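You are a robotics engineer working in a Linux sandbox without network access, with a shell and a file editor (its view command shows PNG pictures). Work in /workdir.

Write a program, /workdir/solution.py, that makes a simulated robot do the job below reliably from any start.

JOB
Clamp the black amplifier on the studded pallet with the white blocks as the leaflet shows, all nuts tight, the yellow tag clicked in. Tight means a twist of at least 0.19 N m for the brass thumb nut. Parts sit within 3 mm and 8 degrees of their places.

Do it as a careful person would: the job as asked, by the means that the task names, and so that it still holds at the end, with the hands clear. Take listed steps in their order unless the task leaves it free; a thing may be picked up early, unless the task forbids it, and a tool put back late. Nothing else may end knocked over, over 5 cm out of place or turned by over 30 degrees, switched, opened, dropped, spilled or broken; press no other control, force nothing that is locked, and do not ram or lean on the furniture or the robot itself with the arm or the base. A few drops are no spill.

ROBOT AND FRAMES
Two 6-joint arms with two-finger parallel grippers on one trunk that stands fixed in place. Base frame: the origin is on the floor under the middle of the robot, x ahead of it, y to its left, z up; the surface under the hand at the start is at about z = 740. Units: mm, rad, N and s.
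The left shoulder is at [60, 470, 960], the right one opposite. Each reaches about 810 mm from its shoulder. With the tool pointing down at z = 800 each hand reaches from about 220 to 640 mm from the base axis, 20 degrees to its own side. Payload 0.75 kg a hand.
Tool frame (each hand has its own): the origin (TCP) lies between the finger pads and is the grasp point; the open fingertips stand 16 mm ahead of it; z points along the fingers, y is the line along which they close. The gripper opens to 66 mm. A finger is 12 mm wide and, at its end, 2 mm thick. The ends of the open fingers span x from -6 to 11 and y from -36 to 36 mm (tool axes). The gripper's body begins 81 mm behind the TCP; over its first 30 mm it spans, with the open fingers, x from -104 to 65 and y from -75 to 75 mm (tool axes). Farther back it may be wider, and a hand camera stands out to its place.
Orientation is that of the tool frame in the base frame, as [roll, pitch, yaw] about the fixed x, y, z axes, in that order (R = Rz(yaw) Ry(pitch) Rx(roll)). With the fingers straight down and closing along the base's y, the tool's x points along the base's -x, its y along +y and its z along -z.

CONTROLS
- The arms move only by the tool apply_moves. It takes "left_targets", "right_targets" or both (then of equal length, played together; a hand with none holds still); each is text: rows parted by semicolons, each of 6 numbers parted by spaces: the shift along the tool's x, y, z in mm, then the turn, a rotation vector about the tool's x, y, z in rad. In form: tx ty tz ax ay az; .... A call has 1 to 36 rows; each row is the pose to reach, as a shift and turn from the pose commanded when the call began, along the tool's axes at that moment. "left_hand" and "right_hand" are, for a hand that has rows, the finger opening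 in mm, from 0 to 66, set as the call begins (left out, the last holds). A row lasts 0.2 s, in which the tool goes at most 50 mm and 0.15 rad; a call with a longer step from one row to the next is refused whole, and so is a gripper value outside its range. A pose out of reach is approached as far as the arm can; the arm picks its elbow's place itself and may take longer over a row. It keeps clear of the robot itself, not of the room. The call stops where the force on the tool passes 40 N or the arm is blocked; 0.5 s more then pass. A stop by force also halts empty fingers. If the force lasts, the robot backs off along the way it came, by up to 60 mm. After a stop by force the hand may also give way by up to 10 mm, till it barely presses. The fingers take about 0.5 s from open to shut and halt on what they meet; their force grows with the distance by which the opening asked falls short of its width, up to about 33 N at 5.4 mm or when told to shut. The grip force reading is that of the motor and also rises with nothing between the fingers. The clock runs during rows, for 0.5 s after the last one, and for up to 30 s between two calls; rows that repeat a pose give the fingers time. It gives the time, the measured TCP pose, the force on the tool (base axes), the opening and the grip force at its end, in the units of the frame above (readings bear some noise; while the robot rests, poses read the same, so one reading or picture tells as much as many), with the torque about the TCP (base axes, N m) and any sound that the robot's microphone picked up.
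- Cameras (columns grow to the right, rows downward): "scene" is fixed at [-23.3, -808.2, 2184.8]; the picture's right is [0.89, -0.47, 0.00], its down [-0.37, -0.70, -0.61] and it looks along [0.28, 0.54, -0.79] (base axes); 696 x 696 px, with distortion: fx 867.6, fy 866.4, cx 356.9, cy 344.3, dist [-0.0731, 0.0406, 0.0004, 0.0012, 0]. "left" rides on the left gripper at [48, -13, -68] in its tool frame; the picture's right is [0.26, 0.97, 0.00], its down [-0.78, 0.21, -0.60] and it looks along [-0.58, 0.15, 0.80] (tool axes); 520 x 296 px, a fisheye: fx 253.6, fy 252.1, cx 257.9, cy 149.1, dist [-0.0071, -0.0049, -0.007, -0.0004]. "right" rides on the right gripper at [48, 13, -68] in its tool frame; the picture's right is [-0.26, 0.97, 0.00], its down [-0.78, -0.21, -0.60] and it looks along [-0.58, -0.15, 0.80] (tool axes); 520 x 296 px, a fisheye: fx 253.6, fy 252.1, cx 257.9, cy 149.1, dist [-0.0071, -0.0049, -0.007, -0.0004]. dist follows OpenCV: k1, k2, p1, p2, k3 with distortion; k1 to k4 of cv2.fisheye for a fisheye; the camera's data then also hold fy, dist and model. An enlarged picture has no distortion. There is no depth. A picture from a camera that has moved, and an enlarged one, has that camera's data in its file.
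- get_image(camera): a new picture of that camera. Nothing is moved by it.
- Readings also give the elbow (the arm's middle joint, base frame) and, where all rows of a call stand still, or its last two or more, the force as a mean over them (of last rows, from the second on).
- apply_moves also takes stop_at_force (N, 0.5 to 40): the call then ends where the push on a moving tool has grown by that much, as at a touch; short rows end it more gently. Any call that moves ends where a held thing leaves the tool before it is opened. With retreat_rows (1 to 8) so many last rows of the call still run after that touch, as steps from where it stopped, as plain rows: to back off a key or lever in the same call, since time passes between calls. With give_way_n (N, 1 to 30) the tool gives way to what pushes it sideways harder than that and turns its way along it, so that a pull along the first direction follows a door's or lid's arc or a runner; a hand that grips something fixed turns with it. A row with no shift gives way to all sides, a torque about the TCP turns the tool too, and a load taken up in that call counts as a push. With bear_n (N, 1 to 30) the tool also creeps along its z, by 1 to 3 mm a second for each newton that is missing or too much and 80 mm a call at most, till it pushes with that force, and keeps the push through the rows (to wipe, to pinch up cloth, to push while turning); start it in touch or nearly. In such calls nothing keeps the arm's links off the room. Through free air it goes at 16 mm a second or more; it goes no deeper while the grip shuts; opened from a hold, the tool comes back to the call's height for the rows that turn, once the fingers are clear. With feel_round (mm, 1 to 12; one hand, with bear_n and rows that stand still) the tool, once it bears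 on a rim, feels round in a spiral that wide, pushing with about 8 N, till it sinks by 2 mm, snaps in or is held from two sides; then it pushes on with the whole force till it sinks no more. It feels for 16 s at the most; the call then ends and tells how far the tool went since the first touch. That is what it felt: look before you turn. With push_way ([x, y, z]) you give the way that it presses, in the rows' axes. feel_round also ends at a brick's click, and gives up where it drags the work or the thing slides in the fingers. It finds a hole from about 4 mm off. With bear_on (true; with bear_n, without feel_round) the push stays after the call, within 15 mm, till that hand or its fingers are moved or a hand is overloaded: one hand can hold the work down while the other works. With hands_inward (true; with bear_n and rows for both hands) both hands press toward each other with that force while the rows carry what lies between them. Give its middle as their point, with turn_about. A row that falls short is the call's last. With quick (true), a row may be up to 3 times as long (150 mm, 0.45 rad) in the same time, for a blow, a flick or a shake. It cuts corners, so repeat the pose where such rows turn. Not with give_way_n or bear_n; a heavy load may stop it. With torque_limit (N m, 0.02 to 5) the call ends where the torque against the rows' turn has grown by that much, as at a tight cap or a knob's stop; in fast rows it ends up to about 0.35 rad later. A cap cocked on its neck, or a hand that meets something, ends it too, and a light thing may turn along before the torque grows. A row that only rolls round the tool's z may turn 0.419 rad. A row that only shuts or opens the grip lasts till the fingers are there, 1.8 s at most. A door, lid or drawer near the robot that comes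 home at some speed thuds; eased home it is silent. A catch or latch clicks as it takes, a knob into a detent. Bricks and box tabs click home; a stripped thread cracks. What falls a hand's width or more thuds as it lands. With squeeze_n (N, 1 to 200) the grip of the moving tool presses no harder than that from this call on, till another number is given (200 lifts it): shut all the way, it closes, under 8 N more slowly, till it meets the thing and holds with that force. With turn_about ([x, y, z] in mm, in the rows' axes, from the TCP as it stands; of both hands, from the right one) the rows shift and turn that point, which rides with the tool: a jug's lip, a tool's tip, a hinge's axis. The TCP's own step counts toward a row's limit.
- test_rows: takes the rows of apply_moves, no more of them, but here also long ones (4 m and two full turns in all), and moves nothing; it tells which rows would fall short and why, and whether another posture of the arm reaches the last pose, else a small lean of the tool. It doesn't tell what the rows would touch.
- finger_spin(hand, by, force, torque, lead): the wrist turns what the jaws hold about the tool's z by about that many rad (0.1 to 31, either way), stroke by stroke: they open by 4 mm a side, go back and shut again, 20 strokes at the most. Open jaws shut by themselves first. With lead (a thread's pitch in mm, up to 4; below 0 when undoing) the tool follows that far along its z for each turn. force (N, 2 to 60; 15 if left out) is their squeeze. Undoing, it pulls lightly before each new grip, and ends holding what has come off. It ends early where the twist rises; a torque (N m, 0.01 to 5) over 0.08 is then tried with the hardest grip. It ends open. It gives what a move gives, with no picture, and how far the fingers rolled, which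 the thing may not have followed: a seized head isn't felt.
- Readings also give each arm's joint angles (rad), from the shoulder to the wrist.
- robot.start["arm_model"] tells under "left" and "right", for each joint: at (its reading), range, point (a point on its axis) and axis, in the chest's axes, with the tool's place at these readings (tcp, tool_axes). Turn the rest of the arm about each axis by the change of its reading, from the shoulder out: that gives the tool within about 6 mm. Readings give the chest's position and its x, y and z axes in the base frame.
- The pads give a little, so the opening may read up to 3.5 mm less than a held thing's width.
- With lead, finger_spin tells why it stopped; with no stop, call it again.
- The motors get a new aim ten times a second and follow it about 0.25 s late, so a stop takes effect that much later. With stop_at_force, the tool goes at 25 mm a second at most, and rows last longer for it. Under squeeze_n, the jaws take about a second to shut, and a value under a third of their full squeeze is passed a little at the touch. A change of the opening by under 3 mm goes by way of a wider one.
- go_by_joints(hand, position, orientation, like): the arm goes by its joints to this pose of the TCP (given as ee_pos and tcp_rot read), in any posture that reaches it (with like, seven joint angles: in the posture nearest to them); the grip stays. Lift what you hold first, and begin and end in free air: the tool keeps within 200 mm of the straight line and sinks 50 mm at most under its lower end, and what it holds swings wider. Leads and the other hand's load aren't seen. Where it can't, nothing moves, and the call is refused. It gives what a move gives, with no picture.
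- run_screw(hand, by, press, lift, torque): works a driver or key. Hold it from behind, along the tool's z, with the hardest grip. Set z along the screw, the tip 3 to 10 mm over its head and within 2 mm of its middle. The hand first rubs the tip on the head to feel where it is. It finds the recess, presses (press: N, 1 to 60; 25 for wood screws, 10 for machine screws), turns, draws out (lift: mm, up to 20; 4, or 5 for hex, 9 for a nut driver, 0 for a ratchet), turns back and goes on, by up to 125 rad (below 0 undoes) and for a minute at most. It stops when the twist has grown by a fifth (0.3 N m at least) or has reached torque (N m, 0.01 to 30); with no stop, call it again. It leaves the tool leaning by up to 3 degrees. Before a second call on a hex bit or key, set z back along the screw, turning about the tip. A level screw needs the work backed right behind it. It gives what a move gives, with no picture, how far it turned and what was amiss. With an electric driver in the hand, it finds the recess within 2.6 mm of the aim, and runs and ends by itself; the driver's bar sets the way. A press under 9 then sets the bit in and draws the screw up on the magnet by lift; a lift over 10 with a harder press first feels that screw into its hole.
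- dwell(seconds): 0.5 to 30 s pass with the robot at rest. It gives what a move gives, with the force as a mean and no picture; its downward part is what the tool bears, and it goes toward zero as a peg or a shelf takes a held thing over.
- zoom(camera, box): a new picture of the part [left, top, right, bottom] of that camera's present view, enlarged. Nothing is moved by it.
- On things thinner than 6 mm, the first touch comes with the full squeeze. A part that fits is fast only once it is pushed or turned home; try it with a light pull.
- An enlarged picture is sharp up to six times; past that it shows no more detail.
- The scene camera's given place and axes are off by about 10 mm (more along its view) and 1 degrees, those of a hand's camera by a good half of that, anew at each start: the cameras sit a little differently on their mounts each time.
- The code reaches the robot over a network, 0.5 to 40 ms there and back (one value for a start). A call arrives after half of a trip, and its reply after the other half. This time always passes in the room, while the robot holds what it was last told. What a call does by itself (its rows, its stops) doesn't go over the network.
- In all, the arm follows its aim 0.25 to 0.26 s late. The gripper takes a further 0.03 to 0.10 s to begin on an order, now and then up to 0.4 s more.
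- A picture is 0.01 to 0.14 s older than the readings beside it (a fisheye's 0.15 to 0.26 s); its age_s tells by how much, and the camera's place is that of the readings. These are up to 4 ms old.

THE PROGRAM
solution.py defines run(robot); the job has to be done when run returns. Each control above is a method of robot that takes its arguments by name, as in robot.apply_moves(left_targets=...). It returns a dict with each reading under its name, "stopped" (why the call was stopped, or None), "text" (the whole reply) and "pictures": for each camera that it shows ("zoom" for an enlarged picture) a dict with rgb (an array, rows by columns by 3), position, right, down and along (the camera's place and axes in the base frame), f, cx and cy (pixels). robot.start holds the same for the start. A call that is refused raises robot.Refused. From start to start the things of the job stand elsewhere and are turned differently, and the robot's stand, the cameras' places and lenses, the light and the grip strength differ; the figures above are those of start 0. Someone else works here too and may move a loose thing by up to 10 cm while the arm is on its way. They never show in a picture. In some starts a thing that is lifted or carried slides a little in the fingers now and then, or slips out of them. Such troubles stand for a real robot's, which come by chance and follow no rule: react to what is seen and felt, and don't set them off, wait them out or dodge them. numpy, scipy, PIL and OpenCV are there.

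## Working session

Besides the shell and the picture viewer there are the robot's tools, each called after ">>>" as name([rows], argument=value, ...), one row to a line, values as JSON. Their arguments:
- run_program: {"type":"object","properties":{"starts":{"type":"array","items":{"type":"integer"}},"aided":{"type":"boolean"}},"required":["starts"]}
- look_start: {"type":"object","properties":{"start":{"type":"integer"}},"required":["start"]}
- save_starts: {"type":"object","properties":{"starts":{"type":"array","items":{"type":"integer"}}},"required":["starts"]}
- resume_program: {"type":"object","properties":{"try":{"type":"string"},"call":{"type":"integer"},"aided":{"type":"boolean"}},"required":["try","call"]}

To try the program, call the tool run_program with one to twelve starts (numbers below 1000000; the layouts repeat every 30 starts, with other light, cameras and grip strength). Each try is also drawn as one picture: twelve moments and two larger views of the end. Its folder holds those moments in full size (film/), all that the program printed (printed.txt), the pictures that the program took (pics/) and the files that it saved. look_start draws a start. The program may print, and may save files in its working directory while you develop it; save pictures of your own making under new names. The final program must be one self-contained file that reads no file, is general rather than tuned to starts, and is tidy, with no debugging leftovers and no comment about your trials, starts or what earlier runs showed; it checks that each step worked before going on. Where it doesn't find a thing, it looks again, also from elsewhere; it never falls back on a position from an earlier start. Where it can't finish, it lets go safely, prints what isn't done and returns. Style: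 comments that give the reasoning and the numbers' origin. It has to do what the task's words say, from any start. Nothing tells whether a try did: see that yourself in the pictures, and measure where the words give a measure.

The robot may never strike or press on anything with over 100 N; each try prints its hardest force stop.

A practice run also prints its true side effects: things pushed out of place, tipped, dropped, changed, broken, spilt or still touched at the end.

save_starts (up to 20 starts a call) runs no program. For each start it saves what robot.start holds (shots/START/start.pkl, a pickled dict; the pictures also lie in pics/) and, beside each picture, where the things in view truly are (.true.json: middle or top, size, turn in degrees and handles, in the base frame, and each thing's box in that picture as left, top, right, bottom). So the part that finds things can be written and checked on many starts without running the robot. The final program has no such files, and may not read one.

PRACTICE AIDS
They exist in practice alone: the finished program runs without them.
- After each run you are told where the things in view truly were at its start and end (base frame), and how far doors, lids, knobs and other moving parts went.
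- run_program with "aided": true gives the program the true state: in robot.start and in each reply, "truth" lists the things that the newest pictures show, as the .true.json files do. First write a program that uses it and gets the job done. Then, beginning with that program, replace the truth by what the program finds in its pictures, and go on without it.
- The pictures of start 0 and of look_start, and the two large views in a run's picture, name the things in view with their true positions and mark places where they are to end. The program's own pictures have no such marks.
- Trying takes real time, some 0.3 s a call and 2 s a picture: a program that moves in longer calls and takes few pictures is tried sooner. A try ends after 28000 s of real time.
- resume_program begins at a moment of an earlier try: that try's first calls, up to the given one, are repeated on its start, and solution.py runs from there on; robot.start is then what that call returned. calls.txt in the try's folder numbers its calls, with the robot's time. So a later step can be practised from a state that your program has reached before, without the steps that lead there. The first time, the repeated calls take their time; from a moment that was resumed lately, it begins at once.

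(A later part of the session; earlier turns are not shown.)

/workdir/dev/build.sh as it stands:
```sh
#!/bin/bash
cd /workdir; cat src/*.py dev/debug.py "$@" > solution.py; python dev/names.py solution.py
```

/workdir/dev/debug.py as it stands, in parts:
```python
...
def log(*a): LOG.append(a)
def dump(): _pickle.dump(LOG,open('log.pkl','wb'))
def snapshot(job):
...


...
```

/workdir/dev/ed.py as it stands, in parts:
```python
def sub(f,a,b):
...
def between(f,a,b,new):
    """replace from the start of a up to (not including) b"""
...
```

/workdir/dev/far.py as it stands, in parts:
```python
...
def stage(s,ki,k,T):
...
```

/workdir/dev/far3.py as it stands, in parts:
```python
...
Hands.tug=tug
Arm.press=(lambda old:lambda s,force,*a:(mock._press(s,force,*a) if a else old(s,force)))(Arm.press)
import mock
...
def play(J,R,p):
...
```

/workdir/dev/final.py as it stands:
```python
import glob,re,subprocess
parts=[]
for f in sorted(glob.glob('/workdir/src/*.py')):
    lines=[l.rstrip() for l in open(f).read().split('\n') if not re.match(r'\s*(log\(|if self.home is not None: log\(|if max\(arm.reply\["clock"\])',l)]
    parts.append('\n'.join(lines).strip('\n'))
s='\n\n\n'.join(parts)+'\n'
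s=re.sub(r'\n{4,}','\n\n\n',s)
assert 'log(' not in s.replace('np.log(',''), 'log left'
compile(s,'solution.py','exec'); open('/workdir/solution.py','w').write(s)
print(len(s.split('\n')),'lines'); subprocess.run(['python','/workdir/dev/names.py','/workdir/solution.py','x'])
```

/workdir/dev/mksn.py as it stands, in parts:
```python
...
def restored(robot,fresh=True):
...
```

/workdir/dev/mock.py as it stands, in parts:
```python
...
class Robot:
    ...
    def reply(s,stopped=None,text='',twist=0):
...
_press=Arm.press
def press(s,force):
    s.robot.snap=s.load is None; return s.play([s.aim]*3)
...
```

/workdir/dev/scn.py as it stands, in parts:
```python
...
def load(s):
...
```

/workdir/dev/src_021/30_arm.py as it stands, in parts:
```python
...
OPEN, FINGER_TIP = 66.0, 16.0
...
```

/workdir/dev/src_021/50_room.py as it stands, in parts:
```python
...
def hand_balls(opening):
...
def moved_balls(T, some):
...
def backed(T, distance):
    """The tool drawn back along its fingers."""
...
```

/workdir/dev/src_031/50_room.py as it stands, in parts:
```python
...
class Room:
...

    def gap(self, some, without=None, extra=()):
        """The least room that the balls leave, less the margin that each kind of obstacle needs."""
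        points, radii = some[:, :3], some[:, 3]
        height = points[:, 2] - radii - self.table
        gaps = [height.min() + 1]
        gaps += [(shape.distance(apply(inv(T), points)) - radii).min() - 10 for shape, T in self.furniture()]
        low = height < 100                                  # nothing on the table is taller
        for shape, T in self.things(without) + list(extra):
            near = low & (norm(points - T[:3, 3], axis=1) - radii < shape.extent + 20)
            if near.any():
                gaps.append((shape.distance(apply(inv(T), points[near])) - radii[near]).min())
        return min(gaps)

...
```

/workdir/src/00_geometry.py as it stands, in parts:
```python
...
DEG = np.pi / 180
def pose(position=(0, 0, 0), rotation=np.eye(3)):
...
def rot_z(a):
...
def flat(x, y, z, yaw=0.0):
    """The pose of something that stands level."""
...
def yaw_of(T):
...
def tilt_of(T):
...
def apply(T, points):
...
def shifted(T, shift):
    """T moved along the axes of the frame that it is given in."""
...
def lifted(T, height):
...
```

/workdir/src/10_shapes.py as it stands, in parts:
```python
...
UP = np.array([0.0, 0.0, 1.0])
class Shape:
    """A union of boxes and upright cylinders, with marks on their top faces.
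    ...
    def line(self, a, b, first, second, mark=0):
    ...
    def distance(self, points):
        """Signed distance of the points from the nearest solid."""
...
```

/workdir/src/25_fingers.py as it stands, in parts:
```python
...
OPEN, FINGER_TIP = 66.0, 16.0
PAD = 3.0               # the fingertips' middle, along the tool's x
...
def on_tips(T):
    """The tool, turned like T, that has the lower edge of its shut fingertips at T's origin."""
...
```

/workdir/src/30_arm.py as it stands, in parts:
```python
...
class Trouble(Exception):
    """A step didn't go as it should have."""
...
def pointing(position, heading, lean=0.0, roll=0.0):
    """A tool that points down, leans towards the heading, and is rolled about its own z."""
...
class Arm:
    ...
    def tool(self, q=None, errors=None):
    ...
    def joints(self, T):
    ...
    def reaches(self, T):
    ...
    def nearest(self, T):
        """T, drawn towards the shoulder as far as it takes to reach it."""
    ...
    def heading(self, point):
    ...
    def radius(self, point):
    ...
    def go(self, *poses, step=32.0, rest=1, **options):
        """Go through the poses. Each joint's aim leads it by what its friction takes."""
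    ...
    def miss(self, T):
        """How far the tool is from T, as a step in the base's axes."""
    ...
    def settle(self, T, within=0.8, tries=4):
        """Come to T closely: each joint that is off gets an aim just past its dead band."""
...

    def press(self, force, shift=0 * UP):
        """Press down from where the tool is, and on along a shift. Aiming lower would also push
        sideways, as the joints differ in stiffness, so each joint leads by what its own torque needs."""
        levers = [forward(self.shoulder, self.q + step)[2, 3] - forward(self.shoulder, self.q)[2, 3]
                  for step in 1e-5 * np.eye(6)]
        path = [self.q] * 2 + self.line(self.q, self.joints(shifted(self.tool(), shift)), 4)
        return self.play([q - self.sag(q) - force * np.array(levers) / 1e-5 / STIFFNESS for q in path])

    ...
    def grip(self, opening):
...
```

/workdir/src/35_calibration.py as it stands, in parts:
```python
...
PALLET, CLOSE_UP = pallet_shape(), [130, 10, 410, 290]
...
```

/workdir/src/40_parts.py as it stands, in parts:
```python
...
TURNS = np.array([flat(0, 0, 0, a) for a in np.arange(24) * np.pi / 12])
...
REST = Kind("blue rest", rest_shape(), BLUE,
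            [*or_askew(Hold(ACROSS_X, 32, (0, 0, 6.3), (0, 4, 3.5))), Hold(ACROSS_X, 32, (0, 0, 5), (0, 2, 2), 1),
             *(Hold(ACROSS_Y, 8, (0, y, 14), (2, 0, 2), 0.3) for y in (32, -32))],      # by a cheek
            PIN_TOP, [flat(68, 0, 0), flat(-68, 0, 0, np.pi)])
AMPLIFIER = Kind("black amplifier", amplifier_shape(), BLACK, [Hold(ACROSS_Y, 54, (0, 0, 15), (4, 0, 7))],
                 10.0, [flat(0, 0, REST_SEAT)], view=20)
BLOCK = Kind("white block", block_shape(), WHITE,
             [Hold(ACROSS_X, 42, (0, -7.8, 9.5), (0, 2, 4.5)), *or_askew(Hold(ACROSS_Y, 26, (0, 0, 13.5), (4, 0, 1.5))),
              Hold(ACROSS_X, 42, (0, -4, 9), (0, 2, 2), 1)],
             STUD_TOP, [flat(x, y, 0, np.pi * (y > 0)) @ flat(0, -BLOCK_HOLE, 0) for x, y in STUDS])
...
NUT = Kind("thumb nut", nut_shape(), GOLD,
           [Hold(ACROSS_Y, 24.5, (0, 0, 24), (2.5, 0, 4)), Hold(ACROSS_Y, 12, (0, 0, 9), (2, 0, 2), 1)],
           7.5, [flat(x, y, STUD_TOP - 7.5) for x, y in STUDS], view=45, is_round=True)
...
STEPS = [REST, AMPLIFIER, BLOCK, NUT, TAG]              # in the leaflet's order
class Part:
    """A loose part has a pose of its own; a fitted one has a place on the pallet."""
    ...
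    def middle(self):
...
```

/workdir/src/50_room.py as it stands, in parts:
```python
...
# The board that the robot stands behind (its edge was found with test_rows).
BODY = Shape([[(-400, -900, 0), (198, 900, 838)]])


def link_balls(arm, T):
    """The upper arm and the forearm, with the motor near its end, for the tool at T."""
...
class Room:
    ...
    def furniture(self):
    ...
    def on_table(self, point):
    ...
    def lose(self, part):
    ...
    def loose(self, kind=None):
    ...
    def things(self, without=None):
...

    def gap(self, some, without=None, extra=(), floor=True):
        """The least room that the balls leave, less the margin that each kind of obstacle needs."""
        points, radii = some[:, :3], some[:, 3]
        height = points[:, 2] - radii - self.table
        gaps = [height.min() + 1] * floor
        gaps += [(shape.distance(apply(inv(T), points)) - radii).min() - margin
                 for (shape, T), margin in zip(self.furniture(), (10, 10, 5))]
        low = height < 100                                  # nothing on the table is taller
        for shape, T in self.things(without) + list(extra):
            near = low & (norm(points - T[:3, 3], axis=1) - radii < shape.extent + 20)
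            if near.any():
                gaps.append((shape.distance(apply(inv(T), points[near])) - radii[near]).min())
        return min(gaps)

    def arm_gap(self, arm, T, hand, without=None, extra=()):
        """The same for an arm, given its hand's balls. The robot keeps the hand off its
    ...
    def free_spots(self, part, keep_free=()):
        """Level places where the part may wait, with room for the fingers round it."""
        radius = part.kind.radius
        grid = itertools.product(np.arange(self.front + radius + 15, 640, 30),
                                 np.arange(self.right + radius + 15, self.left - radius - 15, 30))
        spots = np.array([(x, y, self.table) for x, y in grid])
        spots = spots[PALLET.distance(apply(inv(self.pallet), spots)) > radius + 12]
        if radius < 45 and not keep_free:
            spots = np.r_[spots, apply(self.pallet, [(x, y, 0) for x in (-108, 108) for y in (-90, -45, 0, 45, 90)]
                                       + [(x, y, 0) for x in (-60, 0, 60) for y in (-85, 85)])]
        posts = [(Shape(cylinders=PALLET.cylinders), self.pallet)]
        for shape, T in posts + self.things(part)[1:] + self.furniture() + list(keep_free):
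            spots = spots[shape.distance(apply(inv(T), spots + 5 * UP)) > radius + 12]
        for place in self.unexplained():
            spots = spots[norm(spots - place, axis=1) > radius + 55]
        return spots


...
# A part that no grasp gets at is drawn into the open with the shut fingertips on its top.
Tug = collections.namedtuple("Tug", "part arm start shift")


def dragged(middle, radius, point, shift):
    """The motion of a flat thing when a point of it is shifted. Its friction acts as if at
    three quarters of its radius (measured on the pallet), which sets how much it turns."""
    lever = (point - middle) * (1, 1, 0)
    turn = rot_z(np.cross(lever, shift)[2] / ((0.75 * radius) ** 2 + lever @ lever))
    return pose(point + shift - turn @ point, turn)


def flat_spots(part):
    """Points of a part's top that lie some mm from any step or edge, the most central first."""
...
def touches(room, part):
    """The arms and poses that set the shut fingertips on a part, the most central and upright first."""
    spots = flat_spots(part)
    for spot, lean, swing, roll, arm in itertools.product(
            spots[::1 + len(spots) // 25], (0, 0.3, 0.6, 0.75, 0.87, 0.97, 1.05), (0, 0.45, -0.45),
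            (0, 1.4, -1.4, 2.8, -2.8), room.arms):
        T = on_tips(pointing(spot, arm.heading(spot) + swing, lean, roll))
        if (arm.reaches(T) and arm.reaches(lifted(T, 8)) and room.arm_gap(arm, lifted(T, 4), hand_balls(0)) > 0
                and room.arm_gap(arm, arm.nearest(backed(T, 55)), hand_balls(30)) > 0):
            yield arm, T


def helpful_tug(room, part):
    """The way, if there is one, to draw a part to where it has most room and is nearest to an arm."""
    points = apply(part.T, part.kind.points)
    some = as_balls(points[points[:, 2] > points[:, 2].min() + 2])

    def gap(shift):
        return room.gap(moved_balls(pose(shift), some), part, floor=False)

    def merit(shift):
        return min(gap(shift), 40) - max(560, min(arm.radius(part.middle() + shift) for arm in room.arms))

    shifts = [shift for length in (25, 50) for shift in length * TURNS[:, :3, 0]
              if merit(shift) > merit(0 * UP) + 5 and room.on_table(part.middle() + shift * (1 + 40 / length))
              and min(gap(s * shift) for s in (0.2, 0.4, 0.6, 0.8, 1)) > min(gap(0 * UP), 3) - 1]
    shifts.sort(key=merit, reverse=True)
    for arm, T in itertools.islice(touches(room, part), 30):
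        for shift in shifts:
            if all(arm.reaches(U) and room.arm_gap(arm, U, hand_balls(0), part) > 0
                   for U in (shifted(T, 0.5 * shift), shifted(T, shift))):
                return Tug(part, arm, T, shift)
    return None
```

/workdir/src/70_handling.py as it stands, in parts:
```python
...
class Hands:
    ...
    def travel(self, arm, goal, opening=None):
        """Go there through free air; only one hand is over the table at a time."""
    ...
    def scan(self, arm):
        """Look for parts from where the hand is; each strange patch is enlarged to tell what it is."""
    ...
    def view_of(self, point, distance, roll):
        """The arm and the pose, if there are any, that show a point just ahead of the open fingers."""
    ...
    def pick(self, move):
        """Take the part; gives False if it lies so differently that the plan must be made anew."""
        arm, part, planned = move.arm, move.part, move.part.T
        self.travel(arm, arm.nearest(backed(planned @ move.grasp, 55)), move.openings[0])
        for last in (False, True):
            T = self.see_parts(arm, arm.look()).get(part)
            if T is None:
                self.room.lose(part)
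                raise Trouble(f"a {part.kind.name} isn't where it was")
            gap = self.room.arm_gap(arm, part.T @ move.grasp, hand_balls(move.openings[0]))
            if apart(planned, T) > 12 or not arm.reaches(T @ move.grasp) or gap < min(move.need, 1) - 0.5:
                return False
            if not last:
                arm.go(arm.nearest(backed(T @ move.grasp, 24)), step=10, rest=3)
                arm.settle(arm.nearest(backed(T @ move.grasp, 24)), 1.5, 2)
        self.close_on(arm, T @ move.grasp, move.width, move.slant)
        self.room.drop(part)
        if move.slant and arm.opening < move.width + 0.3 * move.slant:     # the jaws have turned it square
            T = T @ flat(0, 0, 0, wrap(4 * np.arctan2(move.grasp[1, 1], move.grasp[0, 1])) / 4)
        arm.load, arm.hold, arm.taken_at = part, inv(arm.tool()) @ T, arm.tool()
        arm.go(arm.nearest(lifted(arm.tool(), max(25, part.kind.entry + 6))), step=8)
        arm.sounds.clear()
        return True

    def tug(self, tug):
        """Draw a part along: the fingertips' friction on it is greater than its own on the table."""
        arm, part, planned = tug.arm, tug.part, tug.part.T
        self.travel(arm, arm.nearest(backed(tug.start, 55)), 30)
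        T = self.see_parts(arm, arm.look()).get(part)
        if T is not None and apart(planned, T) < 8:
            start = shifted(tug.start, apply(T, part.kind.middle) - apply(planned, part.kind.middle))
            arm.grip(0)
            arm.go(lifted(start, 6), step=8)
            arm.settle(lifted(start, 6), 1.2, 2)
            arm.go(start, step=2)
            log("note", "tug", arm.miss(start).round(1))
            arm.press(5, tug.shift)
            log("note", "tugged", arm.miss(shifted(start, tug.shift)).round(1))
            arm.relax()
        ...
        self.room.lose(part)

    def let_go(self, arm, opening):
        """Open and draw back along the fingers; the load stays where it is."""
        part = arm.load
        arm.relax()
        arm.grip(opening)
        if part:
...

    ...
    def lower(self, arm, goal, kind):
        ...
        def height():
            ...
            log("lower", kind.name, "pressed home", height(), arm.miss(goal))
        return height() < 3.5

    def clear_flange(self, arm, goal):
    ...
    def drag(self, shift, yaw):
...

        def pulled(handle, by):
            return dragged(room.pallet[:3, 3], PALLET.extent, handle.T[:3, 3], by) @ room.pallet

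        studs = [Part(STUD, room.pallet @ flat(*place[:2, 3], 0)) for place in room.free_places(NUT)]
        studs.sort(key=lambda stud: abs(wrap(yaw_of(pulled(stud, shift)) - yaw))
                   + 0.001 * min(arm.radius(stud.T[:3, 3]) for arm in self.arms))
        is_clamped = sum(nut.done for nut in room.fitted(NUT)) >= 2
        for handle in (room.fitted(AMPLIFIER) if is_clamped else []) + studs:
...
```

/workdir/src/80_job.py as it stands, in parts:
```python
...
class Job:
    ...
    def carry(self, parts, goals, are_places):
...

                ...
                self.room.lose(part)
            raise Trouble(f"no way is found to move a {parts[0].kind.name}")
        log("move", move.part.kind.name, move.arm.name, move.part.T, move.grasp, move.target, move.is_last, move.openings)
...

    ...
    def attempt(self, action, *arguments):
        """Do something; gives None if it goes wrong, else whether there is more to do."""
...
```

```bash
cd /workdir/dev; cat > /tmp/e.py <<'E'
from ed import *
sub('70_handling.py','''        return height() < 3.5
''','''        return height() < 3.5 and norm(arm.miss(goal)[:2]) < 10         # farther off, it is beside its stud
''')
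sub('70_handling.py','''step=8)
        self.room.lose(part)

    def let_go''','''step=8)

    def let_go''')
sub('80_job.py','''raise Trouble(f"no way is found to move a {parts[0].kind.name}")''','''raise Trouble(f"no grasp gets at a {parts[0].kind.name} where it lay")''')
sub('50_room.py','(0, 0.3, 0.6, 0.75, 0.87, 0.97, 1.05)','(0, 0.3, 0.6, 0.72, 0.8, 0.88, 0.97)')
sub('50_room.py','''    def gap(self, some, without=None, extra=(), floor=True):''','''    def gap(self, some, without=None, extra=()):''')
sub('50_room.py','gaps = [height.min() + 1] * floor','gaps = [height.min() + 1]')
between('50_room.py','def helpful_tug(','    shifts = [shift for','''def helpful_tug(room, part):
    """The way, if there is one, to draw a part to where it has most room and is nearest to an arm."""
    ground = room.ground(part.middle())
    plan_view = apply(part.T, part.kind.points) * (1, 1, 0) + (ground + 5) * UP

    def gap(shift):
        return min(shape.distance(apply(inv(T), plan_view + shift)).min()
                   for shape, T in room.things(part) + room.furniture())

    def merit(shift):
        return min(gap(shift), 40) - max(560, min(arm.radius(part.middle() + shift) for arm in room.arms))

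''')
E
PYTHONPATH=. python /tmp/e.py; grep -n "^def flat_spots" -A55 ../src/50_room.py; cat > /tmp/d.py <<'E'
from far3 import *
import lib
C=pickle.load(open('far.pkl','rb'))
def parts(room,arm,T,some):
    b=np.r_[moved_balls(T,some),link_balls(arm,T)]; n=len(some)
    out=[]
    for name,(sh,U) in zip(['body','shelf','leaf','pallet']+[p.kind.name for p in room.parts],room.furniture()+room.things()):
        d=sh.distance(apply(inv(U),b[:,:3]))-b[:,3]; i=d.argmin()
        if d[i]<12: out.append((name,round(d[i]),'hand' if i<n else f'link{i-n}',b[i,:3].round().tolist()))
    return out
_route=lib.route
def route(room,arm,goal,opening):
    r=_route(room,arm,goal,opening)
    l=[l for l in debug.LOG if l[0]=='route'][-1]; poses=[arm.tool()]+l[4]; some=hand_balls(opening)
    if l[2]<-4:
        print('  route',round(l[2]),l[3],'start gap',round(room.arm_gap(arm,poses[0],some)),parts(room,arm,poses[0],some))
        for a,b in zip(poses,poses[1:]):
            Ts=[arm.tool(q) for q in arm.line(arm.joints(a),arm.joints(b),15)]; g=[room.arm_gap(arm,T,some) for T in Ts]; k=int(np.argmin(g))
            print('    to',b[:3,3].round(),'lean',round(180-tilt_of(b)/DEG),'roll',arm.joints(b)[5].round(1),'min',round(g[k]),f'{k}/{len(g)}','end',round(g[-1]),parts(room,arm,Ts[k],some))
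    return r
lib.route=route
for i in (729,1403):
    c=C[i]; J,R,p=stage(*c[:4]); print(i,c[0],p.kind.name,c[3][:2,3].round(),J.room.front,J.room.right)
    print(play(J,R,p),' '.join(k for k,_ in itertools.groupby(R.notes)))
E
PYTHONPATH=.:$PYTHONPATH timeout 500 python /tmp/d.py
```

```text
286:def flat_spots(part):
287-    """Points of a part's top that lie some mm from any step or edge, the most central first."""
288-    line, heights = np.arange(-part.kind.radius, part.kind.radius, 3), np.arange(-30, 30, 0.5)
289-    cells = part.middle() + np.stack(np.meshgrid(line, line, heights, indexing="ij"), -1)
290-    is_inside = part.kind.shape.distance(apply(inv(part.T), cells)) < 0
291-    tops = np.where(is_inside, cells[..., 2], 0).max(-1)
292-    is_flat = (tops > 0) & (cv2.morphologyEx(tops, cv2.MORPH_GRADIENT, np.ones((3, 3))) < 2.1)
293-    spots = np.c_[cells[is_flat][:, 0, :2], tops[is_flat]]
294-    return spots[np.argsort(norm((spots - part.middle())[:, :2], axis=1))]
295-
296-
297-def touches(room, part):
298-    """The arms and poses that set the shut fingertips on a part, the most central and upright first."""
299-    spots = flat_spots(part)
300-    for spot, lean, swing, roll, arm in itertools.product(
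301-            spots[::1 + len(spots) // 25], (0, 0.3, 0.6, 0.72, 0.8, 0.88, 0.97), (0, 0.45, -0.45),
302-            (0, 1.4, -1.4, 2.8, -2.8), room.arms):
303-        T = on_tips(pointing(spot, arm.heading(spot) + swing, lean, roll))
304-        if (arm.reaches(T) and arm.reaches(lifted(T, 8)) and room.arm_gap(arm, lifted(T, 4), hand_balls(0)) > 0
305-                and room.arm_gap(arm, arm.nearest(backed(T, 55)), hand_balls(30)) > 0):
306-            yield arm, T
307-
308-
309-def helpful_tug(room, part):
310-    """The way, if there is one, to draw a part to where it has most room and is nearest to an arm."""
311-    ground = room.ground(part.middle())
312-    plan_view = apply(part.T, part.kind.points) * (1, 1, 0) + (ground + 5) * UP
313-
314-    def gap(shift):
315-        return min(shape.distance(apply(inv(T), plan_view + shift)).min()
316-                   for shape, T in room.things(part) + room.furniture())
317-
318-    def merit(shift):
319-        return min(gap(shift), 40) - max(560, min(arm.radius(part.middle() + shift) for arm in room.arms))
320-
321-    shifts = [shift for length in (25, 50) for shift in length * TURNS[:, :3, 0]
322-              if merit(shift) > merit(0 * UP) + 5 and room.on_table(part.middle() + shift * (1 + 40 / length))
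323-              and min(gap(s * shift) for s in (0.2, 0.4, 0.6, 0.8, 1)) > min(gap(0 * UP), 3) - 1]
324-    shifts.sort(key=merit, reverse=True)
325-    for arm, T in itertools.islice(touches(room, part), 30):
326-        for shift in shifts:
327-            if all(arm.reaches(U) and room.arm_gap(arm, U, hand_balls(0), part) > 0
328-                   for U in (shifted(T, 0.5 * shift), shifted(T, shift))):
329-                return Tug(part, arm, T, shift)
330-    return None
331-
332-
729 23 white block [ 759. -301.] 248 -440
  route -6 18 start gap 1 [('shelf', 11, 'link19', [493.0, -381.0, 994.0])]
    to [ 667. -341.  789.] lean 36 roll -0.1 min 1 0/1 end 1 [('shelf', 11, 'link19', [493.0, -381.0, 994.0])]
    to [ 465. -215.  888.] lean 36 roll 1.0 min 6 0/21 end 67 []
    to [ 330. -130.  886.] lean 0 roll -0.1 min 67 0/26 end 67 []
    to [ 330. -130.  886.] lean 0 roll -1.7 min 67 0/15 end 67 []
    to [ 467. -197.  884.] lean 38 roll -1.3 min 67 0/12 end 67 []
    to [ 673. -296.  800.] lean 38 roll -1.7 min 34 16/17 end 34 []
    to [ 673. -296.  800.] lean 38 roll -1.7 min 34 0/1 end 34 []
True TUG[-43, -25] !!no grasp gets at a white blo bR38/38> bR0/0
1403 16 white block [ 709. -222.] 248 -340
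  route -5 18 start gap 67 []
    to [ 229. -408. 1010.] lean 0 roll 0.0 min 67 0/1 end 67 []
    to [ 330. -130.  841.] lean 0 roll 0.0 min 67 0/23 end 67 []
    to [ 330. -130.  841.] lean 0 roll 2.3 min 67 0/20 end 67 []
    to [ 671. -224.  817.] lean 34 roll 2.2 min 7 17/24 end 8 []
    to [ 671. -224.  817.] lean 34 roll 2.2 min 8 0/1 end 8 []
  route -13 18 start gap -8 [('shelf', 2, 'hand', [539.0, -336.0, 916.0])]
    to [ 613. -240.  794.] lean 31 roll 2.4 min -8 0/1 end -8 [('shelf', 2, 'hand', [539.0, -336.0, 916.0])]
    to [ 639. -232.  819.] lean 22 roll 0.7 min -1 0/23 end 23 [('shelf', 9, 'hand', [547.0, -335.0, 921.0])]
    to [ 639. -232.  819.] lean 22 roll 0.7 min 23 0/1 end 23 []
True TUG[-48, -13] !!no grasp gets at a white blo ~bR22/22> gap-8 bR8/8
```

```bash
cd /workdir/dev; grep -n "^PALLET\|^def pallet_shape" ../src/*.py; cat > /tmp/e.py <<'E'
from ed import *
between('50_room.py','def flat_spots(',None,'''def flat_spots(part):
    """Points of a part's top that lie 3 mm or more from any step or edge, the most central first."""
    line, heights = np.arange(-part.kind.radius, part.kind.radius, 3), np.arange(-30, 30, 0.5)
    cells = part.middle() + np.stack(np.meshgrid(line, line, heights, indexing="ij"), -1)
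    tops = np.where(part.kind.shape.distance(apply(inv(part.T), cells)) < 0, cells[..., 2], 0).max(-1)
    is_flat = (tops > 0) & (cv2.morphologyEx(tops, cv2.MORPH_GRADIENT, np.ones((3, 3))) < 3.6)
    spots = np.c_[cells[is_flat][:, 0, :2], tops[is_flat]]
    return spots[np.argsort(norm((spots - part.middle())[:, :2], axis=1))]


def touches(room, part):
    """The arms and poses that set the shut fingertips on a part, the most central and upright first."""
    spots = flat_spots(part)
    for spot, lean, swing, roll, arm in itertools.product(
            spots[::1 + len(spots) // 25], (0, 0.3, 0.6, 0.72, 0.8, 0.88, 0.97), (0, 0.45, -0.45),
            (0, 1.4, -1.4, 2.8, -2.8), room.arms):
        T = on_tips(pointing(spot, arm.heading(spot) + swing, lean, roll))
        if (arm.reaches(T) and arm.reaches(lifted(T, 8)) and room.arm_gap(arm, lifted(T, 4), hand_balls(0)) > 0
                and room.arm_gap(arm, arm.nearest(backed(T, 55)), hand_balls(30)) > 0):
            yield arm, T


def helpful_tug(room, part):
    """The way, if there is one, to draw a part to where it has most room and is nearest to an arm."""
    ground = room.ground(part.middle())
    outline = apply(part.T, part.kind.points) * (1, 1, 0) + (ground + 5) * UP
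    obstacles = [(POSTS if ground > room.table else PALLET, room.pallet)] + room.things(part)[1:] + room.furniture()

    def gap(shift):
        return min(shape.distance(apply(inv(T), outline + shift)).min() for shape, T in obstacles)

    def merit(shift):                                       # an upright hand has no trouble within 560 mm
        return min(gap(shift), 40) - max(560, min(arm.radius(part.middle() + shift) for arm in room.arms))

    shifts = [shift for length in (25, 50) for shift in length * TURNS[:, :3, 0]
              if merit(shift) > merit(0 * UP) + 5 and room.on_table(part.middle() + shift * (1 + 40 / length))
              and min(gap(s * shift) for s in (0.2, 0.4, 0.6, 0.8, 1)) > min(gap(0 * UP), 3) - 1]
    shifts.sort(key=merit, reverse=True)
    for (arm, T), shift in itertools.product(itertools.islice(touches(room, part), 30), shifts):
        end = shifted(T, shift)
        if all(arm.reaches(U) and room.arm_gap(arm, U, hand_balls(0), part) > 0
               for U in (shifted(T, shift / 2), end, arm.nearest(backed(lifted(end, 10), 45)))):
            return Tug(part, arm, T, shift)
    return None


''')
sub('50_room.py','''        posts = [(Shape(cylinders=PALLET.cylinders), self.pallet)]
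        for shape, T in posts + self.things(part)[1:]''','''        for shape, T in [(POSTS, self.pallet)] + self.things(part)[1:]''')
sub('50_room.py','''BODY = Shape([[(-400, -900, 0), (198, 900, 838)]])
''','''BODY = Shape([[(-400, -900, 0), (198, 900, 838)]])
POSTS = Shape(cylinders=PALLET.cylinders)               # all that stands up from the pallet
''')
between('50_room.py','def dragged(','def flat_spots(','')
sub('70_handling.py','''        def pulled(handle, by):
            return dragged(room.pallet[:3, 3], PALLET.extent, handle.T[:3, 3], by) @ room.pallet
''','''        def pulled(handle, by):
            """Its friction acts as if at three quarters of its radius (measured), which sets how much it turns."""
            point = handle.T[:3, 3]
            lever = (point - room.pallet[:3, 3]) * (1, 1, 0)
            turn = rot_z(np.cross(lever, by)[2] / ((0.75 * PALLET.extent) ** 2 + lever @ lever))
            return pose(point + by - turn @ point, turn) @ room.pallet
''')
sub('50_room.py','''                 for (shape, T), margin in zip(self.furniture(), (10, 10, 5))]''','''                 for (shape, T), margin in zip(self.furniture(), (10, 10, 5))]      # the leaflet is mapped best''')
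E
PYTHONPATH=. python /tmp/e.py; cat >> lib.py <<'E'
def dragged(middle, radius, point, shift):
    lever = (point - middle) * (1, 1, 0)
    turn = rot_z(np.cross(lever, shift)[2] / ((0.75 * radius) ** 2 + lever @ lever))
    return pose(point + shift - turn @ point, turn)
E
cat > /tmp/d.py <<'E'
from lib import *
for k in STEPS:
    print(k.name,[(round(tilt_of(s)/DEG),len(flat_spots(Part(k,flat(400,0,740,0.3)@s)))) for s in k.stances])
E
PYTHONPATH=.:$PYTHONPATH timeout 100 python /tmp/d.py; IDS="31 69 142 286 367 365 432 729 1064 1302 1373 1403 1418 1388 1233 860 648 727"; (timeout 450 python far3.py 0 2 $IDS > /tmp/f0.txt & timeout 450 python far3.py 1 2 $IDS > /tmp/f1.txt; wait); cat /tmp/f0.txt /tmp/f1.txt | sed 's/!!no grasp gets at a [a-z]* [a-z]*/!/g' | cut -c1-180
```

```text
../src/10_shapes.py:142:def pallet_shape():
../src/35_calibration.py:8:PALLET, CLOSE_UP = pallet_shape(), [130, 10, 410, 290]
blue rest [(0, 109), (90, 77), (146, 7), (90, 14), (180, 175), (90, 15), (90, 18)]
black amplifier [(0, 947), (90, 98), (180, 1153), (90, 98)]
white block [(0, 71), (90, 7), (90, 19), (180, 43), (47, 2), (90, 7)]
thumb nut [(0, 22), (73, 4), (180, 1)]
yellow tag [(0, 29), (90, 10), (180, 29)]
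31 13 yellow tag [715. 161.] r 724 leaf 37 FAIL ! 30s
142 11 thumb nut [662. -34.] r 743 leaf 49 ok TUG[13, -48] ! nR45/45> nL0/0 15s
365 22 yellow tag [736. 190.] r 732 leaf 32 FAIL ! 53s
432 14 black amplifier [718. 110.] r 750 leaf 35 ok TUG[-48, -13] ! TUG[-43, 25] ! TUG[-43, 25] ! TUG[-43, 25] ! aL15/15 16s
727 23 white block [ 741. -298.] r 702 leaf 13 ok TUG[-43, -25] ! ~bR30/30> bR8/8 6s
860 16 white block [ 697. -218.] r 685 leaf 88 ok TUG[-48, -13] ! bR30/30> bR8/8 10s
1233 15 yellow tag [644.   0.] r 750 leaf 13 FAIL ! 68s
1373 11 white block [ 744. -205.] r 734 leaf 51 ok TUG[-48, 13] ! bR38/38> bR8/8 14s
1403 16 white block [ 709. -222.] r 695 leaf 91 ok TUG[-48, -13] ! ~bR22/22> gap-8 bR8/8 11s
69 14 black amplifier [716. 216.] r 704 leaf 121 ok TUG[-48, 13] ! TUG[-48, 13] ! aL8/8> aL15/15 5s
286 11 thumb nut [ 740. -162.] r 747 leaf 18 FAIL ! 136s
367 22 yellow tag [749. 204.] r 739 leaf 44 FAIL ! 17s
648 19 thumb nut [ 730. -273.] r 699 leaf 13 ok TUG[-35, -35] ! nR22/22 7s
729 23 white block [ 759. -301.] r 719 leaf 16 ok TUG[-43, -25] ! bR38/38> bR0/0 8s
1064 11 white block [ 747. -198.] r 739 leaf 42 FAIL ! 122s
1302 2 thumb nut [ 725. -237.] r 705 leaf 15 ok TUG[-43, -25] ! nR30/30 11s
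1388 11 white block [ 759. -231.] r 739 leaf 75 ok TUG[-24, -6] ! TUG[-43, 25] ! bR38/38> bR0/0 18s
1418 23 white block [ 752. -406.] r 695 leaf 124 FAIL TUG[-50, 0] !!the right hand has no free w TUG[-50, 0] !!the right hand has no free w TUG[-50, 0] !!the right hand has no free
```

```bash
cd /workdir/dev; cat > /tmp/d.py <<'E'
from far import *
C=pickle.load(open('far.pkl','rb'))
for i in (286,1064,1233,365):
    c=C[i]; J,R,p=stage(*c[:4]); room=J.room
    ts=list(itertools.islice(touches(room,p),30)); print(i,p.kind.name,len(ts),[(a.name,round(180-tilt_of(T)/DEG),a.joints(T).round(2).tolist()) for a,T in ts[:2]])
    for arm,T in ts[:1]:
        for a in range(0,24,2):
            s=25*TURNS[a,:3,0]; e=shifted(T,s)
            if arm.radius(p.middle()+s)<arm.radius(p.middle())-4: print('   ',s.round(),[(bool(arm.reaches(U)),round(room.arm_gap(arm,U,hand_balls(0),p))) for U in (shifted(T,s/2),e,arm.nearest(backed(lifted(e,10),45)))],arm.joints(e).round(2))
E
PYTHONPATH=.:$PYTHONPATH timeout 300 python /tmp/d.py
```

```text
286 thumb nut 29 [('right', 50, [0.41, 1.19, 0.74, 0.05, 0.27, 2.8]), ('right', 50, [0.41, 1.19, 0.74, 0.05, 0.27, -2.8])]
    [-22.  12.   0.] [(False, 28), (False, 28), (False, 67)] [ 0.44  1.12  0.89 -0.07  0.2   2.94]
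    [-25.   0.   0.] [(False, 28), (False, 28), (False, 67)] [ 0.43  1.08  0.97 -0.03  0.16  2.89]
    [-22. -12.   0.] [(False, 28), (False, 28), (False, 56)] [0.4  1.07 0.98 0.06 0.15 2.78]
    [-13. -22.   0.] [(False, 28), (False, 28), (False, 47)] [0.38 1.09 0.94 0.14 0.17 2.69]
    [ -0. -25.   0.] [(False, 28), (False, 28), (False, 41)] [0.37 1.14 0.85 0.17 0.22 2.66]
1064 white block 30 [('right', 46, [0.35, 1.18, 0.75, 0.07, 0.35, 1.37]), ('right', 46, [0.37, 1.18, 0.75, 0.03, 0.35, -1.37])]
    [-22.  12.   0.] [(True, 16), (True, 16), (False, 46)] [ 0.38  1.11  0.91 -0.    0.27  1.47]
    [-25.   0.   0.] [(True, 16), (False, 16), (False, 37)] [0.36 1.07 0.97 0.04 0.23 1.42]
    [-22. -12.   0.] [(True, 16), (False, 16), (False, 28)] [0.34 1.07 0.99 0.1  0.23 1.34]
    [-13. -22.   0.] [(True, 16), (True, 16), (False, 18)] [0.32 1.09 0.94 0.15 0.26 1.28]
    [ -0. -25.   0.] [(True, 16), (True, 16), (False, 12)] [0.31 1.14 0.84 0.16 0.31 1.26]
1233 yellow tag 13 [('right', 50, [0.7, 1.18, 0.78, -0.02, 0.27, 1.38]), ('right', 50, [0.72, 1.18, 0.78, -0.09, 0.27, -1.35])]
    [-22.  12.   0.] [(False, 6), (False, 6), (False, 32)] [ 0.74  1.14  0.87 -0.15  0.22  1.52]
    [-25.   0.   0.] [(False, 6), (False, 6), (False, 32)] [ 0.73  1.09  0.97 -0.12  0.17  1.49]
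    [-22. -12.   0.] [(False, 6), (False, 6), (False, 32)] [ 0.71  1.07  1.02 -0.03  0.15  1.38]
    [-13. -22.   0.] [(False, 6), (False, 6), (False, 34)] [0.68 1.07 1.   0.07 0.16 1.27]
    [ -0. -25.   0.] [(False, 6), (False, 6), (False, 39)] [0.66 1.11 0.93 0.12 0.19 1.22]
365 yellow tag 9 [('left', 46, [-0.37, 1.19, 0.86, 0.04, 0.32, 1.41]), ('left', 46, [-0.34, 1.19, 0.86, -0.01, 0.32, -1.33])]
    [ 0. 25.  0.] [(True, 15), (True, 15), (False, 56)] [-0.32  1.14  0.95 -0.05  0.28  1.53]
    [-12.  22.   0.] [(True, 15), (False, 15), (False, 56)] [-0.34  1.1   1.04 -0.02  0.23  1.49]
    [-22.  12.   0.] [(True, 15), (False, 15), (False, 56)] [-0.36  1.08  1.08  0.04  0.21  1.42]
    [-25.   0.   0.] [(True, 15), (False, 15), (False, 56)] [-0.38  1.09  1.07  0.1   0.22  1.34]
    [-22. -12.   0.] [(True, 15), (True, 15), (False, 54)] [-0.4   1.12  1.    0.14  0.25  1.29]
```

```bash
cd /workdir/dev; cat > /tmp/e.py <<'E'
from ed import *
sub('50_room.py','"part arm start shift")','"part arm start end")')
sub('50_room.py','''        end = shifted(T, shift)
        if all(arm.reaches(U) and room.arm_gap(arm, U, hand_balls(0), part) > 0
               for U in (shifted(T, shift / 2), end, arm.nearest(backed(lifted(end, 10), 45)))):
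            return Tug(part, arm, T, shift)
''','''        # The hand rights itself on the way, or the wrist would come into line with the forearm.
        tips, turn = apply(T, (PAD, 0, FINGER_TIP)), Rotation.from_rotvec(np.cross(UP, T[:3, 2]) * norm(shift) / 250)
        end = pose(tips + shift, turn.as_matrix()) @ shifted(T, -tips)
        if all(arm.reaches(U) and room.arm_gap(arm, U, hand_balls(0), part) > 0 for U in (end, lifted(end, 25))):
            return Tug(part, arm, T, end)
''')
sub('30_arm.py','''    def press(self, force, shift=0 * UP):
        """Press down from where the tool is, and on along a shift. Aiming''','''    def press(self, force, to=None):
        """Press down from where the tool is, and slide on to a pose. Aiming''')
sub('30_arm.py','''self.line(self.q, self.joints(shifted(self.tool(), shift)), 4)''','''self.line(self.q, self.q if to is None else self.joints(to), 4)''')
between('70_handling.py','            start = shifted(tug.start, apply','    def let_go(','''            off = apply(T, part.kind.middle) - apply(planned, part.kind.middle)
            start = shifted(tug.start, off)
            arm.grip(0)
            arm.go(lifted(start, 6), step=8)
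            arm.settle(lifted(start, 6), 1.2, 2)
            arm.go(start, step=2)
            arm.press(5, shifted(tug.end, off))
            log("note", "tugged", arm.miss(shifted(tug.end, off)).round(1))
            arm.go(lifted(arm.tool(), 25), step=5)

''')
E
PYTHONPATH=. python /tmp/e.py; sed -i 's/t.shift/(t.end-t.start)[:3,3]/g' far3.py; sed -i 's/(lambda old:lambda s,force,\*a:(mock._press(s,force,\*a)/(lambda old:lambda s,force,*a:(mock._press(s,force,*a)/' far3.py; IDS="31 69 142 286 367 365 432 729 1064 1302 1373 1403 1388 1233 860 648 727"; (timeout 550 python far3.py 0 2 $IDS > /tmp/f0.txt & timeout 550 python far3.py 1 2 $IDS > /tmp/f1.txt; wait); cat /tmp/f0.txt /tmp/f1.txt | sed 's/!!no grasp gets at a [a-z]* [a-z]*/!/g' | cut -c1-180
```

```text
31 13 yellow tag [715. 161.] r 724 leaf 37 ok TUG[-42, 24] ! tL30/30 4s
142 11 thumb nut [662. -34.] r 743 leaf 49 ok TUG[-42, -24] ! nR30/30 3s
365 22 yellow tag [736. 190.] r 732 leaf 32 ok TUG[-47, 12] ! tL30/30 5s
432 14 black amplifier [718. 110.] r 750 leaf 35 ok TUG[-42, 24] ! TUG[-42, 24] ! aL38/38> aL15/15 5s
727 23 white block [ 741. -298.] r 702 leaf 13 ok TUG[-42, -25] ! ~bR38/38> bL8/8 5s
860 16 white block [ 697. -218.] r 685 leaf 88 ok TUG[-47, -13] ! bR38/38> bR8/8 8s
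1233 15 yellow tag [644.   0.] r 750 leaf 13 ok TUG[-34, -34] ! tR38/38> tR0/0 4s
1373 11 white block [ 744. -205.] r 734 leaf 51 ok TUG[-46, -12] ! bR30/30 4s
1403 16 white block [ 709. -222.] r 695 leaf 91 ok TUG[-47, -13] ! ~bR22/22> bR8/8 9s
69 14 black amplifier [716. 216.] r 704 leaf 121 ok TUG[-47, 12] ! TUG[-47, 13] ! aL15/15> aL15/15 4s
286 11 thumb nut [ 740. -162.] r 747 leaf 18 ok TUG[-42, -24] ! nR38/38> nL0/0 4s
367 22 yellow tag [749. 204.] r 739 leaf 44 FAIL ! 17s
648 19 thumb nut [ 730. -273.] r 699 leaf 13 ok TUG[-34, -35] ! nR22/22 8s
729 23 white block [ 759. -301.] r 719 leaf 16 ok TUG[-41, -25] ! bR45/45> bL8/8 7s
1064 11 white block [ 747. -198.] r 739 leaf 42 ok TUG[-47, -12] ! bR38/38> bR8/8 6s
1302 2 thumb nut [ 725. -237.] r 705 leaf 15 ok TUG[-42, -25] ! nR30/30 11s
1388 11 white block [ 759. -231.] r 739 leaf 75 ok TUG[-47, -12] ! bR38/38> bR8/8 10s
```

```bash
cd /workdir/dev; python mksn.py 032_start215:0 > sn.py; cat > exp_push.py <<'E'
def run(robot):
    try: experiment(robot)
    finally: dump()
def experiment(robot):
    name,job=restored(robot); room,hands=job.room,job.hands
    def find(kind,at):
        near=lambda:[p for p in room.loose(kind) if norm(p.T[:2,3]-at)<45]
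        for roll in (0,2.4):
            for arm,T in hands.view_of((*at,room.table),170,roll):
                if not near(): hands.travel(arm,T,OPEN); hands.scan(arm)
        print('  at',[(p.middle().round().tolist(),round(yaw_of(p.T)/DEG),round(tilt_of(p.T)/DEG)) for p in near()])
        return near()[0] if near() else None
    for kind,at,n in ((AMPLIFIER,(502,400),1),(REST,(674,391),1),(NUT,(630,141),2),(BLOCK,(585,-142),1)):
        log("step",job.arms[0].reply["clock"],job.arms[1].reply["clock"],snapshot(job))
        p=find(kind,at)
        for _ in range(n):
            if p is None: break
            tug=helpful_tug(room,p)
            if tug is None:
                arm,T=next(touches(room,p)); tug=Tug(p,arm,T,shifted(T,-40*rot_z(arm.heading(T[:3,3]))[:,0])); print('own')
            sh=(tug.end-tug.start)[:3,3]
            print(kind.name,sh.round(),tug.start[:3,3].round(),round(180-tilt_of(tug.start)/DEG))
            job.attempt(hands.tug,tug); room.lose(p)
            p=find(kind,p.middle()[:2]+0.6*sh[:2])
E
./build.sh dev/resume.py dev/sn.py dev/exp_push.py
```

```text
(no output)
```

>>> run_program(starts=[215], aided=true)

```text
start 215: the program ran to its end; ended at 158 s after 62 calls; force stops 0; side effects: none; picture: runs/037_start215/film.png
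truly, at the start (base frame, mm): studded pallet middle [432.0, 91.0, 762.0], turned -88.0 degrees; blue rest middle [669.0, 397.0, 749.0], turned 45.0 degrees; blue rest middle [305.0, 304.0, 749.0], turned -17.0 degrees; black amplifier middle [497.0, 405.0, 754.0], turned -152.0 degrees; white clamp block middle [584.0, -137.0, 749.0], turned -94.0 degrees; white clamp block middle [524.0, -125.0, 749.0], turned 86.0 degrees; white clamp block middle [291.0, -108.0, 749.0], turned 110.0 degrees; white clamp block middle [465.0, -118.0, 749.0], turned 145.0 degrees; brass thumb nut middle [407.0, -243.0, 754.0], turned 148.0 degrees; brass thumb nut middle [463.0, -201.0, 754.0], turned 16.0 degrees; brass thumb nut middle [626.0, 147.0, 754.0], turned 72.0 degrees; brass thumb nut middle [558.0, -210.0, 754.0], turned -139.0 degrees; yellow code tag middle [557.0, 288.0, 748.0], turned 167.0 degrees
truly, at the end (base frame, mm): studded pallet middle [432.0, 91.0, 762.0], turned -88.0 degrees; blue rest middle [627.0, 413.0, 749.0], turned 44.0 degrees; blue rest middle [305.0, 304.0, 749.0], turned -17.0 degrees; black amplifier middle [478.0, 408.0, 754.0], turned -153.0 degrees; white clamp block middle [551.0, -168.0, 749.0], turned -94.0 degrees; white clamp block middle [524.0, -125.0, 749.0], turned 86.0 degrees; white clamp block middle [291.0, -108.0, 749.0], turned 110.0 degrees; white clamp block middle [465.0, -118.0, 749.0], turned 145.0 degrees; brass thumb nut middle [407.0, -243.0, 754.0], turned 148.0 degrees; brass thumb nut middle [463.0, -201.0, 754.0], turned 16.0 degrees; brass thumb nut middle [613.0, 164.0, 752.0], turned 94.0 degrees; brass thumb nut middle [558.0, -210.0, 754.0], turned -139.0 degrees; yellow code tag middle [557.0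, 288.0, 748.0], turned 167.0 degrees; leaflet middle [783.0, 54.0, 873.0], turned -94.0 degrees; box of nitrile gloves middle [671.0, -470.0, 1064.0], turned -90.0 degrees
032_start215
  at [([502.0, 400.0, 754.0], -153, 0)]
own
black amplifier [-40.   6.   0.] [505. 401. 782.] 0
  at [([482.0, 403.0, 754.0], -153, 0)]
  at [([674.0, 391.0, 749.0], 44, 0)]
blue rest [-42.  25.   0.] [675. 390. 765.] 17
  at [([632.0, 406.0, 749.0], 44, 0)]
  at [([630.0, 141.0, 754.0], 0, 0)]
thumb nut [-12.  48.   0.] [623. 138. 784.] 17
  at [([620.0, 147.0, 750.0], -14, 73)]
thumb nut [ 1. 50.  0.] [624. 146. 772.] 17
  at [([614.0, 159.0, 757.0], 3, 89)]
  at [([585.0, -142.0, 749.0], -95, 0)]
white block [-35. -35.   0.] [ 587. -140.  775.] 17
  at [([549.0, -174.0, 749.0], -95, 0)]
```

```bash
cd /workdir/dev; sed -i 's/^def press(s,force):/def press(s,force,*a):/' mock.py; (timeout 575 python mock.py $(seq 0 2 29) > /tmp/f0.txt & timeout 575 python mock.py $(seq 1 2 29) > /tmp/f1.txt; wait); cat /tmp/f0.txt /tmp/f1.txt | wc -l; cat /tmp/f0.txt /tmp/f1.txt | grep -E '!!|gap|OUT|JUMP|CRASH|MISSING|fitting|sliding' | cut -c1-400; cd ..; python dev/final.py
```

```text
30
once: []
stored only: set()
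unused in edges {'_eye'}
long lines []
2290 lines
```

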